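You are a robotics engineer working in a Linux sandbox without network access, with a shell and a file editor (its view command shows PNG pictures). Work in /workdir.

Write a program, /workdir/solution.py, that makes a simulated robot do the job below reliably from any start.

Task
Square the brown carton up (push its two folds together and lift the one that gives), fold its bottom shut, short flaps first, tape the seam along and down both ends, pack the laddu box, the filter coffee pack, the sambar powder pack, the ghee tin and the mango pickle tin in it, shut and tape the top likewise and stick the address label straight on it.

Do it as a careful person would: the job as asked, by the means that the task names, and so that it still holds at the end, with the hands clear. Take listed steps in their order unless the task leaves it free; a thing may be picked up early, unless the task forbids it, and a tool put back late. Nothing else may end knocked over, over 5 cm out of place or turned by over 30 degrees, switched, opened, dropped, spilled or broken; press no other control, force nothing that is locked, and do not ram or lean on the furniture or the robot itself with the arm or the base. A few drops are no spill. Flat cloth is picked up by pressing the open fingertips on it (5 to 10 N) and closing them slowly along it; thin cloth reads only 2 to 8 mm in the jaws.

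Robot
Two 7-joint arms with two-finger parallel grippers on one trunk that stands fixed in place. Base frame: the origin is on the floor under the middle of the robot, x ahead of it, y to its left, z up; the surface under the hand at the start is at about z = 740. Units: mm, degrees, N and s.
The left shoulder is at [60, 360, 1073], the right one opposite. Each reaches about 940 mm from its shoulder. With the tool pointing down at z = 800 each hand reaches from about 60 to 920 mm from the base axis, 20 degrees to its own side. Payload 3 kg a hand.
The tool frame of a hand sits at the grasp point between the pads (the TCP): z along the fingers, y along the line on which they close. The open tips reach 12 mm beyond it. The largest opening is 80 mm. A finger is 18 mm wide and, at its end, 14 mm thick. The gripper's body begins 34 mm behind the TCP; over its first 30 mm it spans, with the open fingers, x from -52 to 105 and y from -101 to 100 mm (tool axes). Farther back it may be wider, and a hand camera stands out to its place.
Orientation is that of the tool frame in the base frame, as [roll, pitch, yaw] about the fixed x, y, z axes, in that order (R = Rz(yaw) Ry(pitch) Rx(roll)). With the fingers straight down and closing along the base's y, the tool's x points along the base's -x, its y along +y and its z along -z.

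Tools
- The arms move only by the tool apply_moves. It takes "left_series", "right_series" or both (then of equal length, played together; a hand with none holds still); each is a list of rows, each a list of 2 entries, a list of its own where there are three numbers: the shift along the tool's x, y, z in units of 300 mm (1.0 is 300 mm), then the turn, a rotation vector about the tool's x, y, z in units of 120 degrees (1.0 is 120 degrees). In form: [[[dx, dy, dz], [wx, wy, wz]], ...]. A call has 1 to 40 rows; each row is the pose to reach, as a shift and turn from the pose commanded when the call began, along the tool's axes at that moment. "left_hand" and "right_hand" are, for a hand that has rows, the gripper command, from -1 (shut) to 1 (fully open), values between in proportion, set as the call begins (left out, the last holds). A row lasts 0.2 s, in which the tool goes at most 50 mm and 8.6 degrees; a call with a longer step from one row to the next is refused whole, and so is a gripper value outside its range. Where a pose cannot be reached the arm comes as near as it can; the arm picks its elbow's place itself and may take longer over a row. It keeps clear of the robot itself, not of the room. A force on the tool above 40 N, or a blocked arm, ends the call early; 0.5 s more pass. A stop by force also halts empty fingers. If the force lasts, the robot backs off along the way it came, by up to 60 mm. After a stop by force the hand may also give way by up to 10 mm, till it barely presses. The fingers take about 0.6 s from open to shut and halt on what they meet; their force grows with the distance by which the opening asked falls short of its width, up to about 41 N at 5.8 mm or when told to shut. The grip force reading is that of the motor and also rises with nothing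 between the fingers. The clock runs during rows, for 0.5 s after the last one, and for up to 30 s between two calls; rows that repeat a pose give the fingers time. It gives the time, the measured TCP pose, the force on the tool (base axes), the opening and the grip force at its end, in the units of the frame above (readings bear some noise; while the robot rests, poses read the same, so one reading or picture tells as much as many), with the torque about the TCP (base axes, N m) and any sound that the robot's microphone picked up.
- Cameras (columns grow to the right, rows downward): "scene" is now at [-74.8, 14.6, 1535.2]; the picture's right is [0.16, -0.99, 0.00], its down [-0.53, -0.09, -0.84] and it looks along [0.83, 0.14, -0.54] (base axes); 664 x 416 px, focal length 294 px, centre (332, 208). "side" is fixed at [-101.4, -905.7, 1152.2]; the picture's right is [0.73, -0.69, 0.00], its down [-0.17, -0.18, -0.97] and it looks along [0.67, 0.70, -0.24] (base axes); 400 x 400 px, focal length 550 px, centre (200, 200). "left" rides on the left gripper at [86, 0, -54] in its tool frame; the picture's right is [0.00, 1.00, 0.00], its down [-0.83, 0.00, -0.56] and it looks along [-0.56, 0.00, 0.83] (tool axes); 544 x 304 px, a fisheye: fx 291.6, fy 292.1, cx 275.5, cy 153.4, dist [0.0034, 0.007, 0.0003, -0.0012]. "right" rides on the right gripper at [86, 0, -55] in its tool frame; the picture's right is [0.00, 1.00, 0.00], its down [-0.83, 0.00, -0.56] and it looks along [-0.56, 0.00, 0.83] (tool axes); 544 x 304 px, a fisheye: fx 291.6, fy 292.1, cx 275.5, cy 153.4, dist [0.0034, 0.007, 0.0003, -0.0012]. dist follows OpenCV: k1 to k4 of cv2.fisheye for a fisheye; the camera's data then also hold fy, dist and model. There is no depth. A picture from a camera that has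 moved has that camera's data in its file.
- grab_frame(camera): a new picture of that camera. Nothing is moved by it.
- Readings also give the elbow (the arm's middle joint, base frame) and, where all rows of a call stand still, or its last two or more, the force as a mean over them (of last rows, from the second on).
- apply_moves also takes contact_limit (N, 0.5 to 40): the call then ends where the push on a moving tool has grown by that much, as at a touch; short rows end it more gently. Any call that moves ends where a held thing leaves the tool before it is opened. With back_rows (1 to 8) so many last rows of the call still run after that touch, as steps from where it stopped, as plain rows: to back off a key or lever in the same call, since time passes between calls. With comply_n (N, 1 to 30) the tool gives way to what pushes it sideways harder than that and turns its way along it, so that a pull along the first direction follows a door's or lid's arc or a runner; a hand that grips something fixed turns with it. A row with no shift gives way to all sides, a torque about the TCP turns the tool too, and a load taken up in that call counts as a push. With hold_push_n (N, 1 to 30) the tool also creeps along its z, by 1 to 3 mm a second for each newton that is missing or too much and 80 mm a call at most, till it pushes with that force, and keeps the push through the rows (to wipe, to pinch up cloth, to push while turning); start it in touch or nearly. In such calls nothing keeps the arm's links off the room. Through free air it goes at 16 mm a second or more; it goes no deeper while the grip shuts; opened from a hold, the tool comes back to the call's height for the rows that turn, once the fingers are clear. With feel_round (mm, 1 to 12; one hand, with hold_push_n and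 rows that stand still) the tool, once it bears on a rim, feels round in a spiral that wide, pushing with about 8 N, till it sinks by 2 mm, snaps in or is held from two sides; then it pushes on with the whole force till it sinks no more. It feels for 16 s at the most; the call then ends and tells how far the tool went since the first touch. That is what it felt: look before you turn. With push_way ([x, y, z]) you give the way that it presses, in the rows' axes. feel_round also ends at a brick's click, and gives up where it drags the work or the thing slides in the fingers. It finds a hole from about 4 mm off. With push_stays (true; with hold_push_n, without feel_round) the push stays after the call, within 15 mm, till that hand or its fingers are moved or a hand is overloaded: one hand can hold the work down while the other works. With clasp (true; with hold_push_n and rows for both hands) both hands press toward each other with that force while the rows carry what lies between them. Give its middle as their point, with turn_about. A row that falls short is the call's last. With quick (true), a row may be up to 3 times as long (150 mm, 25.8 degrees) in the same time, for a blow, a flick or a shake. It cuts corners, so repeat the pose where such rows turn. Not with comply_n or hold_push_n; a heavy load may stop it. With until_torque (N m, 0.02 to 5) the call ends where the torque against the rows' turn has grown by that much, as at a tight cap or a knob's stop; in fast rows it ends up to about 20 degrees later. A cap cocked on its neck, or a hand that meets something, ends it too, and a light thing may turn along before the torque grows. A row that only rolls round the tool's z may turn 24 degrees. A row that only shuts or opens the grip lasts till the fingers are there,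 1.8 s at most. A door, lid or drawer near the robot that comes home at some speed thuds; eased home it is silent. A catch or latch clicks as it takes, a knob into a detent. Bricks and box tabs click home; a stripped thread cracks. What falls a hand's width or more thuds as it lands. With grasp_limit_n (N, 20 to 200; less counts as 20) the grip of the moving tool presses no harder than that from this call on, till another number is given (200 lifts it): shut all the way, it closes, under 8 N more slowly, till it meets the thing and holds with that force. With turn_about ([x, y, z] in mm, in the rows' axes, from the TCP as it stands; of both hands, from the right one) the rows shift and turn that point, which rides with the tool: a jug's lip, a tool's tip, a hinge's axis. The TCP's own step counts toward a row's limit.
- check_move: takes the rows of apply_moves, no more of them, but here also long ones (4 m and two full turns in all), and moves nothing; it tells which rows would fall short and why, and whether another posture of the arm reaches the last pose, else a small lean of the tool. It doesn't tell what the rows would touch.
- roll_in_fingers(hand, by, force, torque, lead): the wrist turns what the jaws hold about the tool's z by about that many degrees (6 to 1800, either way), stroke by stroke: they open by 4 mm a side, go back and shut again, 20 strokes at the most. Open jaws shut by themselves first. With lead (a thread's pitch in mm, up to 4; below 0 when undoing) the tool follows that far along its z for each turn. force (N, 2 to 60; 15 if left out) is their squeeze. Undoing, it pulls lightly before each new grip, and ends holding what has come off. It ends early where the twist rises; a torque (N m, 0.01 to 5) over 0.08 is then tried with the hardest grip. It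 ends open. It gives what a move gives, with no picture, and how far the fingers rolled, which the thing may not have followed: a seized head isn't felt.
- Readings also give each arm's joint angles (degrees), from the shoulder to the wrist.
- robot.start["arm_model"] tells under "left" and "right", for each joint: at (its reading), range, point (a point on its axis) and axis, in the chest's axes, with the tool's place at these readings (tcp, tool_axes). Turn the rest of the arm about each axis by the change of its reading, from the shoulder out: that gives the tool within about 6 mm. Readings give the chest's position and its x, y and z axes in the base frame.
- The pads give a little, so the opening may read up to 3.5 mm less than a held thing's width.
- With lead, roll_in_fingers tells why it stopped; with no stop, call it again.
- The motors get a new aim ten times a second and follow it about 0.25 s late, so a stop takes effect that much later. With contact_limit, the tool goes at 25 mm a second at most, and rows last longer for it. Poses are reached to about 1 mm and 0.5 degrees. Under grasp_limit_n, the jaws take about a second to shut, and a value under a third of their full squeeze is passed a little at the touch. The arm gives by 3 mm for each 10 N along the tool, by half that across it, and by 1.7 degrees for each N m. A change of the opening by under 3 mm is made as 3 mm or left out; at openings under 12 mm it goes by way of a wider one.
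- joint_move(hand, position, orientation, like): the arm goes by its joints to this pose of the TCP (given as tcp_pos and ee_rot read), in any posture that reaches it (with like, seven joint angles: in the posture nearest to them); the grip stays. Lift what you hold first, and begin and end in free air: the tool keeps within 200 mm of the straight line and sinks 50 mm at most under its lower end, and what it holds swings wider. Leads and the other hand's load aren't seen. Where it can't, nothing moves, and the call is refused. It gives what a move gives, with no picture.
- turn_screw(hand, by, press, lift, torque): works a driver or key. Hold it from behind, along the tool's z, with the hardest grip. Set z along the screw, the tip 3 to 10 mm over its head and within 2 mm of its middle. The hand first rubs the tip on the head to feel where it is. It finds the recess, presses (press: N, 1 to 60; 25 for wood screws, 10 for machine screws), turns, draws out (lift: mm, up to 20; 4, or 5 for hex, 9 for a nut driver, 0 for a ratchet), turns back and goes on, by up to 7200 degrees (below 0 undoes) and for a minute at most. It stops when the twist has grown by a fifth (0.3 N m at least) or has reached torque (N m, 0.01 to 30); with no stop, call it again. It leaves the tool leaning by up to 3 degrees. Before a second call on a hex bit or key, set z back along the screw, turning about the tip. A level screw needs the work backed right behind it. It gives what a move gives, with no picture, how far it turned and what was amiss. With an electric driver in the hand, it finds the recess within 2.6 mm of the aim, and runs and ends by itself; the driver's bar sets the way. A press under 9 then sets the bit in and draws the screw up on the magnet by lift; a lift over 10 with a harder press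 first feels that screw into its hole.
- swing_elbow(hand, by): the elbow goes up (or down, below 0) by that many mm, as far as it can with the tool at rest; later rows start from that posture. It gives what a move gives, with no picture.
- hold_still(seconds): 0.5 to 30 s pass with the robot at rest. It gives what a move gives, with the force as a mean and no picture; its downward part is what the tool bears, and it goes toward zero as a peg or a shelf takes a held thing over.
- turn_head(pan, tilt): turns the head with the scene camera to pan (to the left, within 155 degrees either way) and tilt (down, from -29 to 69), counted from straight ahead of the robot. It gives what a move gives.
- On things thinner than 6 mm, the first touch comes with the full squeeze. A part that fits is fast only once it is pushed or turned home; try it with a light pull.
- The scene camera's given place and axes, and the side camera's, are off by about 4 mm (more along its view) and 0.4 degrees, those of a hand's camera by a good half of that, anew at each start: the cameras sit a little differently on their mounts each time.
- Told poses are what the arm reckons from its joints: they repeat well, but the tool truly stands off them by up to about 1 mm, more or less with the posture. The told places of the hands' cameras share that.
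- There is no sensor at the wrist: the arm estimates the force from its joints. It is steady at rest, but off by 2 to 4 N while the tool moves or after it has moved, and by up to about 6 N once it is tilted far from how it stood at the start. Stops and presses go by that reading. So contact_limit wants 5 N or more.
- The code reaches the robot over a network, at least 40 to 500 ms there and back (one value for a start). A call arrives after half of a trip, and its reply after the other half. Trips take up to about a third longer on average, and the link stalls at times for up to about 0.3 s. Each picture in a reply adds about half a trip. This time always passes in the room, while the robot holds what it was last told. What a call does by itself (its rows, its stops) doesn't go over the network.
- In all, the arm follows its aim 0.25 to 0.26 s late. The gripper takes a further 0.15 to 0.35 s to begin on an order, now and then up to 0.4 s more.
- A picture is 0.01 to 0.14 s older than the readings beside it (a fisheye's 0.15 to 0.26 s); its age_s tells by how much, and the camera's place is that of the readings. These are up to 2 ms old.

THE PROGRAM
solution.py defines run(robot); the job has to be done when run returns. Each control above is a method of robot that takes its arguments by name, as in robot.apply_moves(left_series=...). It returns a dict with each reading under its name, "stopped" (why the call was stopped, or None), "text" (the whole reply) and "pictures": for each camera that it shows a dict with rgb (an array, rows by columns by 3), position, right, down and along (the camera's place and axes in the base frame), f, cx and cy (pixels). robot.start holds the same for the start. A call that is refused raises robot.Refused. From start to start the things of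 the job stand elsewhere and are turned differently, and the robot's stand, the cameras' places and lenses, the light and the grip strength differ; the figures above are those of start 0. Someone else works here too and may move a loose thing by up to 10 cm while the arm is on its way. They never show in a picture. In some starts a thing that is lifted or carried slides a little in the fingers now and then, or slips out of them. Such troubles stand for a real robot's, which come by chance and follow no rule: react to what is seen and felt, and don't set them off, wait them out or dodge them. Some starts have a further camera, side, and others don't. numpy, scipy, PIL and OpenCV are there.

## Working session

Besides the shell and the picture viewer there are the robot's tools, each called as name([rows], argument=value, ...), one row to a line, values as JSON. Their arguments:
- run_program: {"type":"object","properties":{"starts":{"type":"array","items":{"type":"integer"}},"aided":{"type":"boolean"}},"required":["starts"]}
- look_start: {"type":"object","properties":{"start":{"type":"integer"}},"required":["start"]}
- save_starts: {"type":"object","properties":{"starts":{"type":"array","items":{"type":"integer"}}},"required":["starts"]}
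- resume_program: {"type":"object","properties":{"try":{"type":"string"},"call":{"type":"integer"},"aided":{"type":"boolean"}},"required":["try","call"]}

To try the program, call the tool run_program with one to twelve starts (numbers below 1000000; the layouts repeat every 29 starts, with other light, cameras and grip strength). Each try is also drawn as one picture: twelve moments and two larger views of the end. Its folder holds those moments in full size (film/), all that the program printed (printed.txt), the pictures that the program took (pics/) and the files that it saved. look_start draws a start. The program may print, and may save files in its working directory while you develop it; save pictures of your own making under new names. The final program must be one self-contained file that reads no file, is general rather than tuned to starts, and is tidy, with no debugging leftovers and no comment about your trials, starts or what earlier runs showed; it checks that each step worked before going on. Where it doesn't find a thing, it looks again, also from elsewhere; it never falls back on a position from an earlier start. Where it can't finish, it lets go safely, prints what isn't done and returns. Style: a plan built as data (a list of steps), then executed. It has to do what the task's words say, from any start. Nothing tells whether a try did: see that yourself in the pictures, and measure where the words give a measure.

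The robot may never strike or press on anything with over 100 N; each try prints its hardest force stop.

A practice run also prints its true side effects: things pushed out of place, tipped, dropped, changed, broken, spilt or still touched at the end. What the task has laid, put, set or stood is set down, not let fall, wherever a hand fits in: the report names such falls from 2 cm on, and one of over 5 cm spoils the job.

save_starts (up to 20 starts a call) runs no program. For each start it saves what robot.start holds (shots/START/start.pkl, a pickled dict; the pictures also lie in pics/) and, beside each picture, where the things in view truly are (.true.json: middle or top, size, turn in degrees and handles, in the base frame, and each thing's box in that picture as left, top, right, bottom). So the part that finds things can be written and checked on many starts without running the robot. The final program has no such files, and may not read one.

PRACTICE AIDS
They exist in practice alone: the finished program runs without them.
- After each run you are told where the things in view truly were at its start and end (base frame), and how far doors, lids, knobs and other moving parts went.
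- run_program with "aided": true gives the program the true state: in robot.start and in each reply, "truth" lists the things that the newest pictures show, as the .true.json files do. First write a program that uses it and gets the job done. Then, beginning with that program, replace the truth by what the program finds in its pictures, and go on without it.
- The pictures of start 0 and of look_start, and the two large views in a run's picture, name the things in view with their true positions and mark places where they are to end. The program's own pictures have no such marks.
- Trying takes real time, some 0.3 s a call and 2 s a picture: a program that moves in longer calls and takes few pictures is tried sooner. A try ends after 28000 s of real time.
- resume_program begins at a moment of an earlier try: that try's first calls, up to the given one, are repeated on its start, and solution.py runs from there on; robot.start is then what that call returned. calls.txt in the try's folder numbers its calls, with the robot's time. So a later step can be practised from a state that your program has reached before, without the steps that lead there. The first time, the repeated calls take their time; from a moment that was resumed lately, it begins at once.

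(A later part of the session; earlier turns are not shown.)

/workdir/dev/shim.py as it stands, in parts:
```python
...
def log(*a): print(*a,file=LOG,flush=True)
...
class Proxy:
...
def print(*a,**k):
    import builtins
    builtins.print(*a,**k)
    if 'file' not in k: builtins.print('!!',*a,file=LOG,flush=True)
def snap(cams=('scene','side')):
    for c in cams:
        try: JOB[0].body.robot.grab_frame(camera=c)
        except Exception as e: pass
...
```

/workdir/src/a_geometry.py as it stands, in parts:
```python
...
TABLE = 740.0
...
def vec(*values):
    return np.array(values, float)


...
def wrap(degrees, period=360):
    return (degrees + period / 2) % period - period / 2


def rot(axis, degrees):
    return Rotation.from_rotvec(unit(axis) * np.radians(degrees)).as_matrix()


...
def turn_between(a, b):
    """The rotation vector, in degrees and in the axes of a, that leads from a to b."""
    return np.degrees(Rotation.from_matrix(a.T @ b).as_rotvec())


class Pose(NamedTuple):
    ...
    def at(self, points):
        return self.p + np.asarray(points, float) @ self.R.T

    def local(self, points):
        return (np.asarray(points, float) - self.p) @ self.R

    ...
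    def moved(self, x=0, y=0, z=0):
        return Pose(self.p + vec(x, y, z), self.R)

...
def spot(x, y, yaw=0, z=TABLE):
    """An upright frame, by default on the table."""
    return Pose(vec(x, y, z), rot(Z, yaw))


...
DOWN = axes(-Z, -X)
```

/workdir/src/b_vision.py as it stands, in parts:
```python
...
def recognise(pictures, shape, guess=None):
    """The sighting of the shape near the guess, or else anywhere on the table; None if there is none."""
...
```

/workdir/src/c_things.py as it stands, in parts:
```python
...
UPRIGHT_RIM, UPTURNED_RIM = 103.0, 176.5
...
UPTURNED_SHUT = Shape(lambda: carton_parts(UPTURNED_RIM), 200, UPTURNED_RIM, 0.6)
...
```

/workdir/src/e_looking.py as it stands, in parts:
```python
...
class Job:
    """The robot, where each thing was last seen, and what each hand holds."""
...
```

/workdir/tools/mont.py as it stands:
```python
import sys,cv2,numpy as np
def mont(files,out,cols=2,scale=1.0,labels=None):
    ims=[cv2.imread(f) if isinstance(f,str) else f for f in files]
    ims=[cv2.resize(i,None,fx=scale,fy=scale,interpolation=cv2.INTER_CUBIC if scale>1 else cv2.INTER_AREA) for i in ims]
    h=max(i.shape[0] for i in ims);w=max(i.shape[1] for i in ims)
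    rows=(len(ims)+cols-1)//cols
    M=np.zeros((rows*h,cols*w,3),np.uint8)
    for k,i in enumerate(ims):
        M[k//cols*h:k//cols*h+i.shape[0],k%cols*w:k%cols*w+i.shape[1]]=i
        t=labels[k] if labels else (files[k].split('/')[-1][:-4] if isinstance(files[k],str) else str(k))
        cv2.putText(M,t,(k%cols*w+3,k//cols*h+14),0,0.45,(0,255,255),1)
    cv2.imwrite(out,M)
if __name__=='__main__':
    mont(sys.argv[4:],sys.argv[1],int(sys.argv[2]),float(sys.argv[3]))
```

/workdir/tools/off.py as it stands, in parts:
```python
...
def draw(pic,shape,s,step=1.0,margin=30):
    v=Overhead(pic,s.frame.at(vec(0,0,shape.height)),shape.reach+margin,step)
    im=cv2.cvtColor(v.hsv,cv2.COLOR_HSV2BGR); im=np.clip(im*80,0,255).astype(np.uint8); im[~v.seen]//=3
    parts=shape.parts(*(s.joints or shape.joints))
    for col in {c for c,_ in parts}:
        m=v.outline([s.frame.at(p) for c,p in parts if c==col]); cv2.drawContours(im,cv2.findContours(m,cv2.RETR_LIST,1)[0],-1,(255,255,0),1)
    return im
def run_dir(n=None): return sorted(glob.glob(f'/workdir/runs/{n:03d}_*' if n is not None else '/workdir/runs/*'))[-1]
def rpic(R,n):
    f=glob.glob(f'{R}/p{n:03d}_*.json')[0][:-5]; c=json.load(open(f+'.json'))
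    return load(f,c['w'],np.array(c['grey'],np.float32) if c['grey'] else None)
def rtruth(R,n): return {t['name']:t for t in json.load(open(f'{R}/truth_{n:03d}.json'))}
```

```bash
cd /workdir && cat src/i_goods.py src/j_label.py src/z_plan.py; cat dev/shim.py dev/runner.py mk.sh res.sh lg.sh; cat tools/off.py tools/k.py
```

```text
# --------------------------------------------------------------------- goods

CAMERA_FAR = axes(-Z, X)
BITE = 3


def reach_of(hand, frame):
    """How far a place is from a hand's shoulder, and in which direction."""
    offset = frame.p[:2] - SHOULDER[hand]
    return np.linalg.norm(offset), np.degrees(np.arctan2(offset[1], offset[0]))


def grip_on(good, lean):
    """The hand's pose in the frame of a thing that it holds by its top."""
    return Pose(vec(0, 0, good.size[2] - BITE), rot(Y, -lean) @ CAMERA_FAR)


def facing(good, hand, frame):
    """The thing's frame, turned as far as its shape or the wrist's range asks."""
    heading = reach_of(hand, frame)[1]
    return spot(*frame.p[:2], heading + 5 if good.round else np.clip(frame.yaw, heading - 16, heading + 90))


def turn_camera_far(body, hand):
    if body.aim[hand].R[0, 0] < 0:
        side = 1 if hand == "left" else -1
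        body.move(**{hand: Pose(HOME[hand].p + vec(30, 40 * side, -100), rot(Z, -90 * side) @ DOWN)})


def pick(job, good, hand, lean):
    """Look at a thing from close above, grip it and lift it."""
    body, grip = job.body, grip_on(good, lean)
    turn_camera_far(body, hand)

    def hover(frame):
        pose = facing(good, hand, frame) @ grip
        return pose.moved(z=120)

    body.move(**{hand: hover(job.places[good.name]).level(990)}, jaws=80)
    frame = sight(job, good.name, good.shape, lambda frame: {hand: hover(frame)}).frame
    pose = facing(good, hand, frame) @ grip
    body.move(**{hand: pose.moved(z=25)}, jaws=good.size[1] + 22)
    if body.move(**{hand: pose}, mm=10, contact_limit=8):
        raise Trouble(f"the hand has landed on the {good.name}")
    body.grip(hand, 0, hold=6, grasp_limit_n=20)
    if not -5 < body.width(hand) - good.size[1] < 2:
        raise Trouble(f"the {good.name} is not square in the jaws")
    job.holding[hand] = good.name
    body.move(**{hand: pose.level(990)}, mm=25)


def set_down(job, good, hand, pose):
    """Lower the held thing to a pose, or until it touches, let go and rise."""
    body = job.body
    body.move(**{hand: [pose.level(990), pose.moved(z=50)]}, mm=25)
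    body.move(**{hand: pose}, mm=6, contact_limit=6)
    body.grip(hand, good.size[1] + 8)
    del job.holding[hand]
    body.move(**{hand: pose.level(990)}, mm=20)


def pack(job, good):
    body = job.body
    pick(job, good, "left", good.lean)
    floor = sight_carton(job, UPRIGHT_SPREAD, ["right"]).frame.moved(z=9)
    body.move(right=HOME["right"].moved(y=-80))
    low_edge = vec(0, np.sign(good.slant) * good.size[1] / 2, 0)
    turn = rot(X, -good.slant)
    slanted = Pose(vec(*good.place) + good.lift * Z + low_edge - turn @ low_edge, turn)
    set_down(job, good, "left", floor @ slanted @ grip_on(good, good.lean))
    body.picture("left")

# --------------------------------------------------------------------- label

LABEL_HAND = axes(rot(Y, 55) @ X, Y)


def under_label(along, height, opening):
    """In the label's frame: the lower fingertip along mm past its near edge and height above it."""
    tip = vec(along - 57, 0, FEEDER_HEIGHT + height)
    return Pose(tip - LABEL_HAND @ vec(0, -opening / 2, 12), LABEL_HAND)


def clear_lane(job):
    """Push the carton to the left until the hand has room behind the label."""
    frame = sight_carton(job, UPRIGHT_SHUT).frame
    label = job.places["address label"]
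    corners = label.local(frame.at(block((-79, 79), (-114,), (0,))))
    distance = (75 - corners[:, 1].min()) / cos(frame.yaw - label.yaw)
    if distance > 0:
        shove(job, distance)


def stick_label(job):
    body = job.body
    clear_lane(job)
    top = sight_carton(job, UPRIGHT_SHUT).frame.moved(z=UPRIGHT_RIM + 2)
    body.move(left=ASIDE)
    label = sight(job, "address label", LABEL,
                  lambda frame: {"right": viewing(frame.at(vec(0, 0, FEEDER_HEIGHT)), 230, 0, 42)}).frame
    body.move(right=label @ under_label(-15, 110, 40), jaws=40)
    body.move(right=label @ under_label(-15, -20, 40), mm=15)
    body.move(right=[label @ under_label(12, -20, 40), label @ under_label(14, 2, 40)], mm=4)
    body.move(right=label @ under_label(14, 6, 16), jaws=16, mm=3)
    body.move(right=label @ under_label(14, 12, 0), jaws=0, mm=2, hold=3)
    job.holding["right"] = "address label"
    held = under_label(14, 12, 0)
    body.move(right=[label @ held.moved(0, 0, 25), label @ held.moved(-20, 0, 60), label @ held.moved(-40, 0, 120)], mm=5)
    body.move(right=label @ held.moved(-40, 0, 200), mm=20)
    body.picture("right")

    def laying(y, height):
        return top @ Pose(vec(-37, y, height), rot(Z, 90) @ LABEL_HAND)

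    body.move(right=laying(5, 140), mm=20)
    body.move(right=[laying(*step) for step in ((5, 97), (-8, 86), (-23, 72), (-39, 50), (-47, 33))], mm=4)
    body.grip("right", 10)
    del job.holding["right"]
    body.move(right=laying(-70, 36), mm=3)
    body.move(right=[laying(-130, 70), laying(-130, 150)], mm=15)
    body.go_home()
    sight_carton(job, UPRIGHT_SHUT)

# ---------------------------------------------------------------------- plan


class Step(NamedTuple):
    name: str
    action: object
    arguments: tuple = ()


PLAN = [
    Step("find the things", survey),
    Step("square the carton up", square_up),
    Step("stand it bottom up", stand_bottom_up),
    Step("fold the bottom shut", fold_shut, (UPTURNED_OPEN, UPTURNED_RIM, fold_upright_short_flaps)),
    Step("tape the bottom", tape_seam, (UPTURNED_SHUT, UPTURNED_RIM)),
    Step("turn the carton upright", turn_upright),
    Step("spread the top flaps", spread_flaps),
    *[Step(f"pack the {good.name}", pack, (good,)) for good in GOODS],
    Step("clear the hands", lambda job: job.body.go_home()),
    Step("fold the top shut", fold_shut, (UPRIGHT_SPREAD, UPRIGHT_RIM, fold_spread_short_flaps)),
    Step("tape the top", tape_seam, (UPRIGHT_SHUT, UPRIGHT_RIM)),
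    Step("stick the label on", stick_label),
]

# ---- development shim
import pickle,json,time,os,traceback,sys
np.set_printoptions(precision=1,suppress=True,linewidth=200)
LOG=open('log.txt','w'); TR={}; CNT=[0]
def log(*a): print(*a,file=LOG,flush=True)
def ii(a): return '['+','.join(str(int(round(x))) for x in a)+']'
def angs():
    c=TR.get('brown carton')
    s=f"C{ii(c['centre'])}{c['yaw']+90:.0f}"+(f"t{c['tilt']}" if c['tilt'] not in(0,90) else '')+' ' if c else ''
    return s+' '.join(''.join(w[0] for w in n.split()[2:])+f"={t['now']:.0f}" for n,t in sorted(FRESH.items()) if 'now' in t and abs(t['now'])>2 and abs(t['now']-90)>1.5 and 'back wall' not in n and 'right wall' not in n)
FRESH={}
class Proxy:
    def __init__(s,r): s._r=r; s.start=r.start; s.Refused=r.Refused
    def __getattr__(s,name):
        def call(**kw):
            try: r=getattr(s._r,name)(**kw)
            except s.Refused as e: log('REFUSED',name,e); raise
            CNT[0]+=1
            if 'truth' in r and name=='grab_frame' : FRESH.clear(); FRESH.update({t['name']:t for t in r['truth']}); TR.update(FRESH)
            elif 'truth' in r: FRESH.clear(); FRESH.update({t['name']:t for t in r['truth']}); TR.update(FRESH)
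            if name=='joint_move': h=kw['hand']; log(f"#{CNT[0]} J{h[0]}",ii(r[h+'_joint angles']),r['stopped'] or '')
            if name=='grab_frame' and 'truth' in r: json.dump(r['truth'],open(f'truth_{CNT[0]:03d}.json','w'))
            if name=='grab_frame':
                p=r['pictures'][kw['camera']]; nm=f"p{CNT[0]:03d}_{kw['camera']}"; cv2.imwrite(nm+'.png',p['rgb'][:,:,::-1])
                d={k:np.asarray(v).tolist() for k,v in p.items() if k!='rgb'}; b=JOB[0].body; d['grey']=np.asarray(b.grey.get(kw['camera'],[])).tolist(); d['w']=b.reply.get(kw['camera']+'_grip_width',80); json.dump(d,open(nm+'.json','w'))
            return r
        return call
_play=Body.play
def play(s,rows,options):
    t=time.time(); n=CNT[0]
    try: return _play(s,rows,options)
    finally:
        if CNT[0]>n:
            r=s.reply; line=f"#{CNT[0]}"
            for h in HANDS:
                F=s.force(h)
                if h not in rows[0]:
                    if np.linalg.norm(F)>8: line+=f" ({h[0]}F{ii(F)})"
                    continue
                P=s.pose(h); e,ea=P.gap(rows[-1][h])
                line+=f" {h[0].upper()}{ii(P.p)}"+(f" e{ii(P.p-rows[-1][h].p)}/{ea:.0f}" if e>3 or ea>1.5 else '')+(f" F{ii(F)}" if np.linalg.norm(F)>4 else '')+(f" w{s.width(h):.1f}" if h+'_hand' in options else '')+(f" q{ii(r[h+'_joint angles'])}" if ea>4 or e>12 else '')
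            extra=[l for l in r['text'].split('\n') if not l.startswith(('clock','left_','right_','chest','head ','head:','pictures','truth','left joints','right joints','stops so','stopped in'))]
            log(line,'|',angs(),(r['stopped'] or '')[:90],*[e[:160].replace('rip, ','r') for e in extra])
Body.play=play
_fit=fit
def fit(pictures,shape,guess,*a,**k):
    s=_fit(pictures,shape,guess,*a,**k); FITS.append(s); return s
FITS=[]; JOB=[None]
def note(*a): log('  ',*a)
def print(*a,**k):
    import builtins
    builtins.print(*a,**k)
    if 'file' not in k: builtins.print('!!',*a,file=LOG,flush=True)
def snap(cams=('scene','side')):
    for c in cams:
        try: JOB[0].body.robot.grab_frame(camera=c)
        except Exception as e: pass
def dump(o):
    if isinstance(o,Pose): return ('Pose',o.p,o.R)
    if isinstance(o,Sighting): return ('Sighting',)+tuple(dump(x) for x in o)
    if isinstance(o,dict): return {k:dump(v) for k,v in o.items()}
    return o
def undump(o):
    if isinstance(o,tuple) and o and isinstance(o[0],str) and o[0] in('Pose','Sighting'): return globals()[o[0]](*[undump(x) for x in o[1:]])
    if isinstance(o,dict): return {k:undump(v) for k,v in o.items()}
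    return o
def mark(job,name):
    log(f'=== {name} @{CNT[0]} t={job.body.reply["clock"]:.0f} real={time.time()-T0:.0f}')
    st=dict(n=CNT[0],TR=TR,job=dump({k:v for k,v in vars(job).items() if k!='body'}),body=dump({k:v for k,v in vars(job.body).items() if k not in('robot','reply')}))
    pickle.dump(st,open(f'state_{CNT[0]:03d}.pkl','wb')); open('marks.txt','a').write(f'{CNT[0]} {name}\n')
T0=time.time()
def begin(robot):
    job=Job(Proxy(robot)); JOB[0]=job; cfg=json.load(open('/workdir/dev/cfg.json')); first=None
    if robot.start['clock']>0:
        st=pickle.load(open(cfg['state'],'rb')); CNT[0]=st['n']; TR.update(st['TR']); vars(job).update(undump(st['job'])); vars(job.body).update(undump(st['body'])); first=cfg['first']
    return job,cfg,first
_recognise=recognise
def carton_truth(shape):
    g=lambda n: np.array(FRESH['brown carton'+n]['centre'])
    c=FRESH.get('brown carton')
    if c is None: return None
    yaw=wrap(c['yaw']+90,180)
    if shape is FLAT: return spot(*c['centre'][:2],yaw)@spot(0,-75,0,0)
    if shape is TUBE: return spot(*c['centre'][:2],yaw)
    F=spot(*c['centre'][:2],yaw)
    return F@spot(77 if shape in(UPTURNED_OPEN,UPTURNED_SHUT) else -77,0,0,0)
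def recognise(pictures,shape,guess=None):
    FITS.clear(); f=_recognise(pictures,shape,guess)
    name=[k for k,v in globals().items() if v is shape]; name=name[0] if name else [g.name for g in GOODS if g.colour==shape.parts()[0][0]] or ['address label']; name=name if isinstance(name,str) else name[0]
    if guess is None and not VERB: return f
    if f is None: note('see',name,'NONE',[(ii(x.frame.p[:2]),round(float(x.match),2),round(x.seen,2)) for x in FITS[-2:]]); return f
    t=FRESH.get({'LABEL':'address label'}.get(name,name)); F=spot(*t['centre'][:2],t['yaw']+90*('label' in t['name'])) if t else (carton_truth(shape) if name.isupper() and name not in('TAPE_GUN','LABEL') else None)
    note('see',name,ii(f.frame.p[:2]),f'{f.frame.yaw:.1f}',ii(f.joints) if f.joints else '',f'm{f.match:.2f} s{f.seen:.2f}',f"err{F.local(f.frame.p)[:2]} {wrap(f.frame.yaw-F.yaw,180):.1f}" if F else '')
    return f
VERB=False
def run(robot):
    job,cfg,first=begin(robot); names=[s.name for s in PLAN]
    for step in PLAN[names.index(first) if first else 0:]:
        mark(job,step.name)
        if step.name==cfg.get('stop'): snap(); return
        try: step.action(job,*step.arguments)
        except Exception as e:
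            log('FAIL',traceback.format_exc(limit=-4) if not isinstance(e,Trouble) else repr(e)); snap(); return
        if step.name==names[0]: note({k[:5]:ii([*v.p[:2],v.yaw]) for k,v in job.places.items()})
    mark(job,'end'); snap()
#!/bin/bash
# mk.sh [experiment] : solution.py = src + shim + runner or experiment
cd /workdir; cat src/[a-z]_*.py dev/shim.py dev/${1:-runner}.py > solution.py; python3 -m py_compile solution.py
#!/bin/bash
# res.sh run 'step words' ['stop words'] : prepare a resume; res.sh - - 'stop words' only sets the stop
cd /workdir; python3 - "$@" <<'P'
import sys,glob,json,re
exec(open('/workdir/tools/off.py').read()); exec(open('/workdir/src/z_plan.py').read()); cfg={}
if sys.argv[1]!='-':
    R=run_dir(int(sys.argv[1])); n,name=[l.strip().split(' ',1) for l in open(R+'/marks.txt') if sys.argv[2] in l][0]
    cfg=dict(state=f'{R}/state_{int(n):03d}.pkl',first=name); print(R.split('/')[-1],n,name)
if len(sys.argv)>3: cfg['stop']=[s.name for s in PLAN if sys.argv[3] in s.name][0]
json.dump(cfg,open('/workdir/dev/cfg.json','w'))
P
#!/bin/bash
cd /workdir; R=$(ls -d runs/* | tail -1); cat ${RUN:-$R}/log.txt
import sys,glob,json,pickle,time,os
sys.path.insert(0,'/workdir/tools')
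from mont import mont
for f in sorted(glob.glob('/workdir/src/[a-y]_*.py')): exec(compile(open(f).read(),f,'exec'))
np.set_printoptions(precision=1,suppress=True,linewidth=200)
def ii(a): return '['+','.join(str(int(round(x))) for x in a)+']'
def raw(f):
    c=json.load(open(f+'.json')); c['rgb']=cv2.imread(f+'.png')[:,:,::-1]; return c
CAM=Pose(vec(86,0,-54.5),np.column_stack([Y,vec(-.826,0,-.5635),vec(-.5635,0,.826)]))
def load(f,w=80,grey=None):
    c=raw(f); hid=[]
    if c.get('model')=='fisheye':
        T=Pose(np.array(c['position']),np.array([c['right'],c['down'],c['along']]).T)@CAM.inverse()
        hid=[T.at(np.vstack([block((-13,13),(s*(w/2-3),s*(w/2+18)),(-9,15)),block((-15,15),(s*(w/2+3),s*(w/2+32)),(-34,))])) for s in (1,-1)]
    return Picture(c,hid,grey)
def truth(n):
    T={}
    for f in glob.glob(f'/workdir/shots/{n}/pics/*.true.json'):
        d=json.load(open(f))
        for t in (d if isinstance(d,list) else d['things']): T[t['name']]=t
    return T
def draw(pic,shape,s,step=1.0,margin=30):
    v=Overhead(pic,s.frame.at(vec(0,0,shape.height)),shape.reach+margin,step)
    im=cv2.cvtColor(v.hsv,cv2.COLOR_HSV2BGR); im=np.clip(im*80,0,255).astype(np.uint8); im[~v.seen]//=3
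    parts=shape.parts(*(s.joints or shape.joints))
    for col in {c for c,_ in parts}:
        m=v.outline([s.frame.at(p) for c,p in parts if c==col]); cv2.drawContours(im,cv2.findContours(m,cv2.RETR_LIST,1)[0],-1,(255,255,0),1)
    return im
def run_dir(n=None): return sorted(glob.glob(f'/workdir/runs/{n:03d}_*' if n is not None else '/workdir/runs/*'))[-1]
def rpic(R,n):
    f=glob.glob(f'{R}/p{n:03d}_*.json')[0][:-5]; c=json.load(open(f+'.json'))
    return load(f,c['w'],np.array(c['grey'],np.float32) if c['grey'] else None)
def rtruth(R,n): return {t['name']:t for t in json.load(open(f'{R}/truth_{n:03d}.json'))}
exec(open('/workdir/tools/ortho.py').read())
import pickle
st=pickle.load(open('/workdir/shots/19/start.pkl','rb'))
ARM={h:Arm(st,h) for h in('left','right')}
def follow(h,poses,q=None,show=True):
    a=ARM[h]; q=a.at if q is None else q; cur=a.fk(q)[:2]; worst=0
    for P in poses:
        k=int(max(np.linalg.norm(P[0]-cur[0])/40,ang(P[1],cur[1])/10))+1; w=0
        for j in range(k):
            q,e=a.ik(lerp(cur,P,(j+1)/k),q,14); w=max(w,e)
        q,e=a.ik(P,q,30)
        cur=P; worst=max(worst,e)
        if show: print(h,ii(P[0]),'z',np.round(P[1][:,2],2).tolist(),'q',ii(q),f'e={e:.0f} way={w:.0f}')
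    return q,worst
def allsol(h,P,n=30):
    a=ARM[h]; rng=np.random.default_rng(0); out=[]
    for i in range(n):
        q,e=a.ik(P,rng.uniform(a.lim[:,0]*.6,a.lim[:,1]*.8),60)
        if e<2 and not any(np.abs(q-o).max()<15 for o in out): out.append(q)
    return [ii(q) for q in out]
```

```bash
cd /workdir && ./lg.sh | cut -c1-220; ls runs/052_start19 | head -80; ls dev; cat tools/ortho.py | head -60
```

```text
=== fold the bottom shut @45 t=83 real=33
#46 L[622,-60,1182] R[622,-318,1181] | C[585,-171,866]-14  
   see UPTURNED_OPEN [660,-190] -15.0  m0.66 s1.00 err[ 0.1 -0.6] -1.0
#49 L[706,-15,952] w80.0 R[613,-366,952] w80.0 | C[585,-171,866]-14  
#50 L[686,-92,909] F[0,2,5] R[634,-289,909] F[-3,0,3] | C[587,-169,866]-14 lbf=86 rbf=86 
#51 L[686,-93,882] e[0,-1,4]/0 F[-2,0,8] R[634,-288,880] e[0,0,3]/0 F[-2,2,6] | C[587,-169,866]-14 lbf=114 rbf=117 
#52 L[691,-74,936] R[629,-307,936] | C[586,-169,866]-14 lbf=59 lw=88 rbf=60 
#53 L[693,-66,1024] R[596,-430,1024] | C[586,-169,866]-14 lbf=59 lw=88 rbf=60 
#54 L[618,-179,978] | C[586,-169,866]-14 lbf=59 lw=88 rbf=60 
#55 L[619,-180,929] F[0,4,5] | C[588,-165,866]-14 lw=88 
#56 R[689,-378,979] F[-4,3,-1] w69.9 | C[588,-165,866]-14 lw=88 
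#57 R[707,-310,980] F[-5,4,-2] | C[588,-165,866]-14 lw=88 
#58 R[707,-311,980] F[-4,3,-2] w2.9 | C[587,-165,866]-14 lw=88 
#59 R[647,-295,936] | C[585,-164,866]-15 bbf=73 lw=88 
#60 L[758,-117,986] | C[584,-164,866]-15 bbf=73 lbf=88 lw=88 
#61 L[759,-117,946] F[-1,-3,3] | C[584,-164,866]-15 bbf=74 lbf=88 lw=88 
#62 R[647,-294,936] F[-3,4,0] w9.2 | C[584,-164,866]-15 bbf=73 lbf=88 lw=88 
#63 R[634,-342,938] F[-3,3,-2] | C[584,-164,866]-15 bbf=73 lbf=88 lw=88 
#64 L[759,-116,934] e[0,1,3]/0 F[0,0,6] R[668,-372,976] F[-3,2,-2] | C[585,-164,866]-15 bbf=87 lw=88 
#65 R[540,-338,979] F[-5,1,-4] w70.3 | C[585,-164,866]-15 bbf=88 lw=88 
#66 R[558,-271,980] F[-6,4,-2] | C[585,-164,866]-15 bbf=88 lw=88 
#67 R[558,-271,980] F[-4,4,-2] w2.5 | C[586,-164,866]-15 bbf=88 lw=88 
#68 R[619,-287,936] F[-4,4,0] | C[588,-165,867]-14 bbf=88 fbf=73 lw=88 
#69 L[683,-142,1001] | C[589,-165,867]-14 bbf=51 fbf=73 lw=88 
#70 L[683,-142,950] | C[589,-165,867]-14 bbf=59 fbf=73 lw=88 
#71 R[619,-287,936] F[-6,2,2] w9.1 | C[589,-165,866]-14 bbf=59 fbf=71 lw=88 
#72 R[606,-335,937] F[-3,5,-2] | C[588,-168,866]-14 bbf=59 fbf=69 rbf=88 
#73 L[676,-140,934] e[3,1,12]/1 F[2,3,20] q[15,52,29,70,8,51,-77] | C[583,-166,866]-14  
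#74 (lF[2,2,19]) R[600,-340,1149] | C[582,-166,866]-14  
=== tape the bottom @74 t=157 real=120
#75 (lF[2,2,18]) R[622,-319,1106] | C[582,-166,866]-14  
   see UPTURNED_SHUT [652,-193] -14.0  m0.90 s1.00 err[-2.6 -8.9] -0.0
#77 (lF[4,2,18]) R[679,-513,972] | C[582,-166,866]-14  
   see TAPE_GUN [710,-520] 10.1  m0.86 s0.95 
#79 (lF[3,3,19]) R[711,-520,805] w49.7 | C[582,-166,866]-14  
#80 (lF[3,2,18]) R[710,-519,770] | C[582,-166,866]-14  
#81 (lF[3,2,19]) R[711,-519,769] w22.0 | C[582,-166,866]-14  
#82 (lF[3,2,18]) R[710,-520,969] F[-2,-1,-4] | C[582,-166,866]-14  
#83 (lF[4,2,18]) R[680,-420,1080] | C[582,-166,866]-14  
#84 (lF[1,3,19]) R[606,-374,1132] F[-2,0,-6] | C[582,-166,866]-14  
#85 (lF[1,2,18]) R[614,-346,1045] F[-2,0,-6] | C[582,-166,866]-14  
#86 (lF[1,2,18]) R[620,-323,1046] F[-3,-2,-6] | C[582,-166,866]-14  
#87 (lF[1,2,18]) R[619,-325,1096] F[-1,0,-4] | C[582,-166,866]-14  
#88 (lF[1,2,18]) R[633,-269,1111] e[0,-1,4]/0 | C[582,-166,866]-14   heard: rrip
#89 L[665,-141,956] | C[583,-167,866]-14  
#90 L[600,480,1151] | C[584,-167,866]-14  
#91 R[689,-47,1080] e[1,-1,4]/2 F[-2,-1,4] | C[586,-167,866]-14   heard: rrrrrrip
#92 R[702,7,1077] e[0,-1,3]/2 | C[586,-167,866]-14   heard: rip
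#93 R[720,79,1013] F[-2,0,-5] | C[586,-168,866]-14   heard: rip
#94 L[627,-166,1126] e[1,5,176]/0 w0.0 q[33,49,25,40,-20,89,-7] | C[586,-168,866]-14   left hand out of reach, approached as far as the arm can: row 23 (row 23: the arm would meet the other arm; short by 5.0 mm and 0.0 d
FAIL Trouble('the left hand fell short of its pose')
calls.txt
film
film.png
log.txt
marks.txt
p047_left.json
p047_left.png
p048_right.json
p048_right.png
p076_right.json
p076_right.png
p078_right.json
p078_right.png
p095_scene.json
p095_scene.png
p096_side.json
p096_side.png
pics
printed.txt
solution.py
state_045.pkl
state_074.pkl
truth_047.json
truth_048.json
truth_076.json
truth_078.json
truth_095.json
truth_096.json
base.py
cfg.json
e1.py
e10.py
e11.py
e12.py
e13.py
e14.py
e15.py
e16.py
e17.py
e18.py
e19.py
e2.py
e3.py
e4.py
e5.py
e6.py
e7.py
e8.py
e9.py
f2.py
f3.py
fl.py
runner.py
shim.py
sq.py
x1.py
x2.py
import os; os.chdir('/workdir/v'); exec(open('/workdir/dev/base.py').read()); os.chdir('/workdir')
import sys; sys.path.insert(0,'/workdir/tools')
from mont import mont
def load(f):
    c=json.load(open(f+'.json')); c['rgb']=cv2.imread(f+'.png')[:,:,::-1]; return c
def ortho(c,o,u,v,ru,rv,s=3,grid=20):
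    a=np.arange(ru[0],ru[1],1/s); b=np.arange(rv[1],rv[0],-1/s); A,B=np.meshgrid(a,b)
    uv=project(c,o+A.reshape(-1,1)*u+B.reshape(-1,1)*v).astype(np.float32).reshape(*A.shape,2)
    im=cv2.remap(np.ascontiguousarray(c['rgb'][:,:,::-1]),uv[...,0],uv[...,1],cv2.INTER_CUBIC)
    im=np.clip(255*(im/255.)**.7,0,255).astype(np.uint8)
    if grid:
        ov=im.copy()
        for x in range(int(np.ceil(ru[0]/grid))*grid,int(ru[1]),grid): p=int((x-ru[0])*s); cv2.line(ov,(p,0),(p,9999),(255,255,0),1); cv2.putText(im,str(x),(p+1,im.shape[0]-4),0,.35,(0,255,255),1)
        for y in range(int(np.ceil(rv[0]/grid))*grid,int(rv[1]),grid): p=int((rv[1]-y)*s); cv2.line(ov,(0,p),(9999,p),(255,255,0),1); cv2.putText(im,str(y),(1,p-2),0,.35,(0,255,255),1)
        im=cv2.addWeighted(im,.8,ov,.2,0)
    return im
```

```bash
cd /workdir && cat dev/e11.py; cat tools/mont.py; cat tools/hand.py | head -40
```

```text
def run(robot):
    b=Bot(robot); K=Box(V(666,-114,0),-13,916.5); b.showq=True
    b.move(left=(V(600,480,1150),DOWN),lg=0)
    b.move(right=[G(K,110,16,45),G(K,134,14,35),G(K,134,-8,25)],mm=10,deg=5)
    R=rot(V(.6,.8,0),-5)@rot(Z,-55)@DOWN
    B=lambda h,l=15: (K((V(0,l,14+h),R))[0],R)
    b.move(left=[(V(600,400,1280),R),(V(650,50,1260),R)]); log(b.last['right_elbow'],b.last['left_elbow'])
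    b.move(left=[B(200),B(20)],mm=25); log(b.last['right_elbow'],b.last['left_elbow'])
    b.move(left=B(-8),mm=4)
    b.move(right=G(K,120,-8,25),mm=3)
    snap(b,'a',('side','scene'))
    b.move(right=G(K,120,-30,25),mm=4)
    b.move(right=G(K,120,-55,25),mm=4); log(b.last['right_elbow'],b.last['left_elbow'])
    b.move(right=G(K,135,-55,25),mm=4)
    b.move(left=[B(200),(V(650,50,1260),R),(V(600,480,1280),R)])
    for l,p in ((140,40),(150,55),(165,70),(180,85),(200,85),(220,85)): b.move(right=G(K,l,-55,p),mm=10)
    b.move(right=G(K,220,150,85)); b.move(right=G(K,-200,150,85))
    b.move(left=K(touch(W(1,30,0),0,V(0,230,-20),Z)))
    snap(b,'c',('side','scene','left'))
import sys,cv2,numpy as np
def mont(files,out,cols=2,scale=1.0,labels=None):
    ims=[cv2.imread(f) if isinstance(f,str) else f for f in files]
    ims=[cv2.resize(i,None,fx=scale,fy=scale,interpolation=cv2.INTER_CUBIC if scale>1 else cv2.INTER_AREA) for i in ims]
    h=max(i.shape[0] for i in ims);w=max(i.shape[1] for i in ims)
    rows=(len(ims)+cols-1)//cols
    M=np.zeros((rows*h,cols*w,3),np.uint8)
    for k,i in enumerate(ims):
        M[k//cols*h:k//cols*h+i.shape[0],k%cols*w:k%cols*w+i.shape[1]]=i
        t=labels[k] if labels else (files[k].split('/')[-1][:-4] if isinstance(files[k],str) else str(k))
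        cv2.putText(M,t,(k%cols*w+3,k//cols*h+14),0,0.45,(0,255,255),1)
    cv2.imwrite(out,M)
if __name__=='__main__':
    mont(sys.argv[4:],sys.argv[1],int(sys.argv[2]),float(sys.argv[3]))
exec(open('/workdir/tools/k.py').read())
def boxpts(lo,hi,step=5,R=np.eye(3),o=V(0,0,0)):
    g=[np.linspace(a,b,max(2,int((b-a)/step)+2)) for a,b in zip(lo,hi)]
    P=np.array(np.meshgrid(*g)).reshape(3,-1).T
    e=sum((np.isclose(P[:,i],lo[i])|np.isclose(P[:,i],hi[i])).astype(int) for i in range(3))
    return P[e>=1]@R.T+o
def handpts(w,side=1):
    parts={}
    b=boxpts((-1,-102,-100),(1,100,-34),5); b=np.vstack([b*V(20,1,1)*np.c_[1+(-34-b[:,2])/66*.55,np.ones((len(b),2))]]); parts['body']=b
    parts['cable']=boxpts((-8,-100,-122),(8,-40,-100))*V(1,side,1)
    parts['box']=boxpts((-52,-19,-75),(-28,19,-34))
    parts['cam']=boxpts((-13.5,-13.5,-13.5),(13.5,13.5,13.5),4,CAM_R,V(86,0,-54))
    parts['stalk']=np.array([V(86,0,-54)*(1-t)+V(25,0,-85)*t for t in np.linspace(0,1,12)])
    a=np.radians(np.arange(0,360,10)); parts['wrist']=np.vstack([np.c_[46*np.cos(a),46*np.sin(a),np.full(len(a),z)] for z in range(-103,-260,-8)])
    parts['lump']=boxpts((-28,40,-150),(28,88,-105))*V(1,side,1)
    f=np.vstack([boxpts((-9,w/2,-9),(9,w/2+14,12),4),boxpts((-11,w/2+8,-34),(11,w/2+26,-9),4)]); parts['finger']=np.vstack([f,f*V(1,-1,1)])
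    return parts
def sdf(P,o,R,h):
    q=np.abs((P-o)@R)-h; return np.linalg.norm(np.maximum(q,0),axis=1)+np.minimum(q.max(1),0)
def carton(near,far,sh=0):
    I=np.eye(3); B={'floor':(V(0,0,-5),I,V(80,115,5))}
    for s,a,n in ((-1,near,'near'),(1,far,'far')):
        B[n+' wall']=(V(s*77,0,47.5),I,V(2,112,47.5)); Q=rot(Y,s*a+1e-9); B[n+' flap']=(V(s*77,0,95)+Q@V(0,0,37.5),Q,V(2,110,37.5))
    for s,n in ((-1,'right'),(1,'left')):
        B[n+' wall']=(V(0,s*112,45.5),I,V(77,2,45.5)); Q=rot(X,-s*sh+1e-9); B[n+' flap']=(V(0,s*112,91)+Q@V(0,0,37.5),Q,V(73,2,37.5))
    return B
def clear(P,w,B,n=3):
    out=[]
    for k,pts in handpts(w).items():
        W_=pts@P[1].T+P[0]
        for m,bx in B.items(): out.append((round(float(sdf(W_,*bx).min()),1),k,m))
    return sorted(out)[:n]
```

```bash
cd /workdir && cat > v/t1.py <<'E'
exec(open('/workdir/tools/off.py').read())
R=run_dir(52); p=rpic(R,76); T=rtruth(R,76); c=T['brown carton']; print(c)
F=spot(*c['centre'][:2],wrap(c['yaw']+90,180))@spot(77,0,0,0)
s=recognise([p],UPTURNED_SHUT,F); print(s)
a=draw(p,UPTURNED_SHUT,s,0.7); b=draw(p,UPTURNED_SHUT,s._replace(frame=F),0.7)
mont([a,b,cv2.imread(R+'/p076_right.png'),cv2.imread(R+'/p095_scene.png')],'v/a.png',2)
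E
python3 v/t1.py
```

```text
{'name': 'brown carton', 'centre': [582.0, -166.0, 866.0], 'size': [220.0, 101.0, 4.0], 'yaw': -104.0, 'tilt': 90, 'foot_top_z': [816.0, 917.0]}
Sighting(frame=Pose(p=array([ 652.4, -191.9,  740. ]), R=array([[ 1. ,  0.2,  0. ],
       [-0.2,  1. ,  0. ],
       [ 0. ,  0. ,  1. ]])), joints=(), match=np.float32(0.89931786), seen=np.float64(1.0))
```

View /workdir/v/a.png

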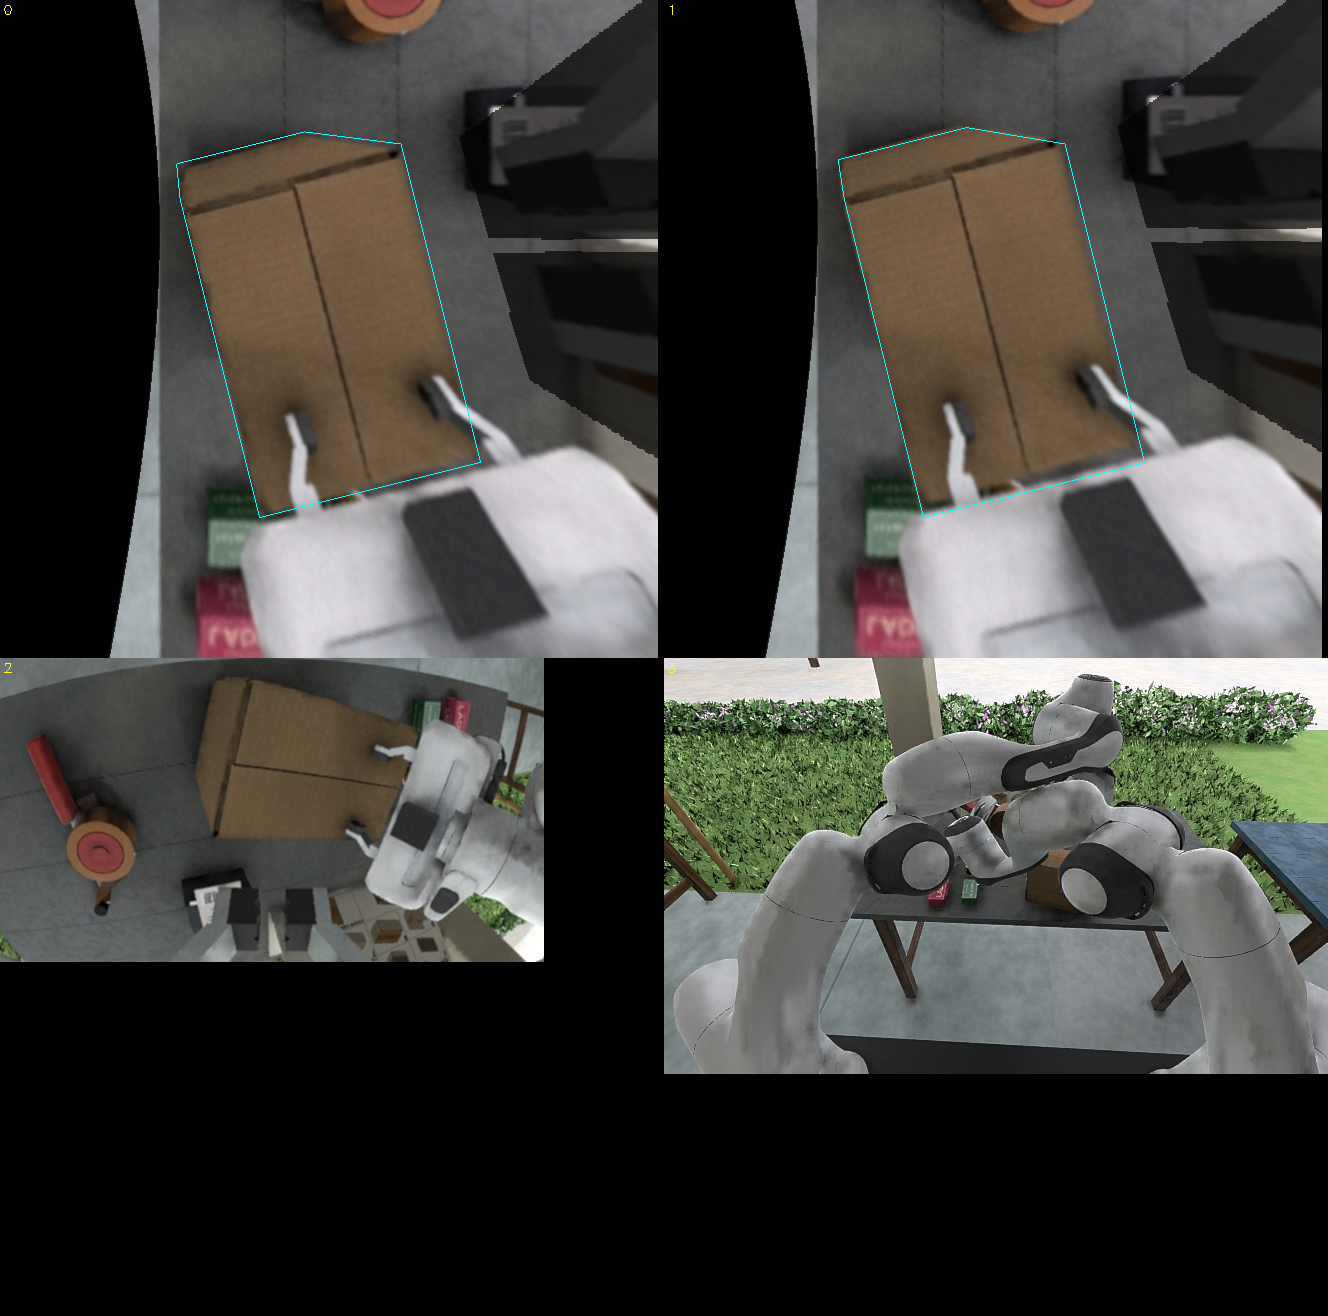

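```bash
cd /workdir && cat dev/x2.py | head -20; sed -n 90,96p runs/052_start19/calls.txt | cut -c1-200
cat > dev/x3.py <<'E'
def rows_of(o,poses): return [[(o.local(p.p)/300).tolist(),(turn_between(o.R,p.R)/120).tolist()] for p in poses]
def chk(b,hand,poses):
    r=b.robot._r.check_move(**{hand+'_series':rows_of(b.aim[hand],poses)}); return r['text']
def run(robot):
    job=Job(Proxy(robot)); JOB[0]=job; b=job.body
    rim=spot(661,-187,-14,TABLE+UPTURNED_RIM)
    log(b.reply['right_elbow'],b.reply['right_joint angles'],b.reply['left_joint angles'])
    for rep in range(3):
        for x,l in ((-30,15),(0,15),(30,15),(0,50),(0,-20),(40,50),(40,-20)):
          for yaw,lean in ((-55,-5),(-55,5),(-20,-5),(-90,0)):
            turn=rot(vec(0.6,0.8,0),lean)@rot(Z,yaw)@DOWN; brace=Pose(rim.at(vec(x,l,6)),turn)
            t=chk(b,'left',[Pose(vec(600,400,1280),turn),Pose(vec(650,20,1260),turn),brace.moved(z=200),brace.moved(z=100),brace,brace.moved(z=-30)])
            log(rep,x,l,yaw,lean,t.replace('\n',' ')[:200])
        b.reply=b.robot.swing_elbow(hand='right',by=-80); log(b.reply['right_elbow'],b.reply['right_joint angles'],b.reply['text'][:200])
    snap()
E
./mk.sh x3
```

```text
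def run(robot):
    job,cfg,first=begin(robot); body=job.body
    hold=spot(656,-204,-9)@spot(-22,-7,0,112)
    def carry(*steps, **options):
        ways = [[frame @ at_end_wall(side, tilts[side < 0], roll + 90 * (side < 0), push) for frame, tilts, roll, push in steps] for side in (1, -1)]
        body.move(*ways, **options); snap(('side',)); log('   ',angs(),ii(FRESH['brown carton left wall']['centre']) if 'brown carton left wall' in FRESH else '')
    low=(30,0)
    carry((hold.moved(z=170), (55, 45), 0, -50), (hold.moved(z=70), low, 0, -35), (hold, low, 0, -22), jaws=30, mm=25)
    carry((hold, low, 0, 6), mm=4)
    carry((hold.moved(z=10), low, 0, 6), mm=4)
    carry((hold.moved(z=25), low, 0, 6), mm=10)
    carry((hold.moved(z=70), low, 0, 6), mm=10)
    for t in (20,10,0): carry((hold.moved(z=70), (t,0), 0, 6), deg=3)
90 198.1 s apply_moves
91 206.7 s apply_moves
92 209.4 s apply_moves
93 214.6 s apply_moves
94 219.8 s apply_moves
95 220.0 s grab_frame
96 220.1 s grab_frame
```

resume_program(try="052_start19", call=93, aided=true)

```text
start 19: the program ran to its end; ended at 229 s after 89 calls; force stops 0; side effects: parcel gun is still touched; picture: runs/053_start19/film.png
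truly, at the start (base frame, mm): brown carton middle [715.0, -65.0, 742.0], turned -90.0 degrees; laddu box middle [630.0, 240.0, 757.0], turned 2.0 degrees; brown carton inside top [670.0, -65.0, 818.0], turned -90.0 degrees; filter coffee pack middle [630.0, 130.0, 758.0], turned 2.0 degrees; sambar powder pack middle [775.0, 240.0, 755.0], turned 2.0 degrees; ghee tin middle [755.0, 135.0, 760.0], turned -90.0 degrees; mango pickle tin middle [850.0, 135.0, 760.0], turned -90.0 degrees; address label middle [920.0, -310.0, 815.0], turned -90.0 degrees; brown carton back bottom flap middle [626.0, -215.0, 751.0], turned to 0.0 degrees (shut 90.0, open 0.0); brown carton right bottom flap middle [630.0, -250.0, 744.0], turned to -0.0 degrees (shut 90.0, open 0.0); brown carton back wall middle [715.0, -215.0, 751.0], turned to 178.0 degrees (shut 90.0, open 0.0); brown carton right wall middle [715.0, -251.0, 744.0], turned to 2.0 degrees (shut 90.0, open 0.0); brown carton back top flap middle [804.0, -215.0, 751.0], turned to 0.0 degrees (shut 90.0, open 0.0); brown carton front bottom flap middle [626.0, -65.0, 742.0], turned to 0.0 degrees (shut 90.0, open 0.0); brown carton left bottom flap middle [630.0, -30.0, 748.0], turned to 0.0 degrees (shut 90.0, open 0.0); red tape gun middle [744.0, -496.0, 769.0], turned 10.0 degrees
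truly, at the end (base frame, mm): brown carton middle [586.0, -168.0, 866.0], turned -104.0 degrees; laddu box middle [630.0, 240.0, 757.0], turned 2.0 degrees; brown carton inside top [660.0, -187.0, 911.0], turned -104.0 degrees; filter coffee pack middle [630.0, 130.0, 758.0], turned 2.0 degrees; sambar powder pack middle [775.0, 240.0, 755.0], turned 2.0 degrees; ghee tin middle [755.0, 135.0, 760.0], turned -90.0 degrees; mango pickle tin middle [850.0, 135.0, 760.0], turned -90.0 degrees; address label middle [920.0, -310.0, 815.0], turned -90.0 degrees; red tape gun middle [710.0, 39.0, 1013.0], turned -104.0 degrees; brown carton left wall middle [688.0, -81.0, 866.0], turned to 88.6 degrees (shut 90.0, open 0.0); brown carton left bottom flap middle [677.0, -117.0, 913.0], turned to 90.0 degrees (shut 90.0, open 0.0); brown carton left top flap middle [688.0, -81.0, 782.0], turned to -0.0 degrees (shut 90.0, open 0.0); brown carton front bottom flap middle [623.0, -178.0, 917.0], turned to 90.3 degrees (shut 90.0, open 0.0); brown carton back bottom flap middle [697.0, -200.0, 917.0], turned to 90.3 degrees (shut 90.0, open 0.0); brown carton back wall middle [734.0, -209.0, 866.0], turned to 91.4 degrees (shut 90.0, open 0.0); brown carton right bottom flap middle [643.0, -261.0, 913.0], turned to 90.0 degrees (shut 90.0, open 0.0)
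truly, parts that move: brown carton back bottom flap turns from 90 (shut) to 0 (open) degrees: 0 at the start, 0 to 90.3 on the way, 90.3 at the end; brown carton right bottom flap turns from 90 (shut) to 0 (open) degrees: -0 at the start, -0 to 117.3 on the way, 90 at the end; brown carton back wall turns from 90 (shut) to 0 (open) degrees: 178 at the start, 89.9 to 178 on the way, 91.4 at the end; brown carton right wall turns from 90 (shut) to 0 (open) degrees: 2 at the start, 2 to 90.1 on the way, 88.6 at the end; brown carton back top flap turns from 90 (shut) to 0 (open) degrees: 0 at the start, 0 to 0 on the way, 0 at the end; brown carton front bottom flap turns from 90 (shut) to 0 (open) degrees: 0 at the start, 0 to 90.3 on the way, 90.3 at the end; brown carton left bottom flap turns from 90 (shut) to 0 (open) degrees: 0 at the start, 0 to 114 on the way, 90 at the end; brown carton left wall turns from 90 (shut) to 0 (open) degrees: 90.1 at the start, 87.5 to 90.1 on the way, 88.6 at the end
```

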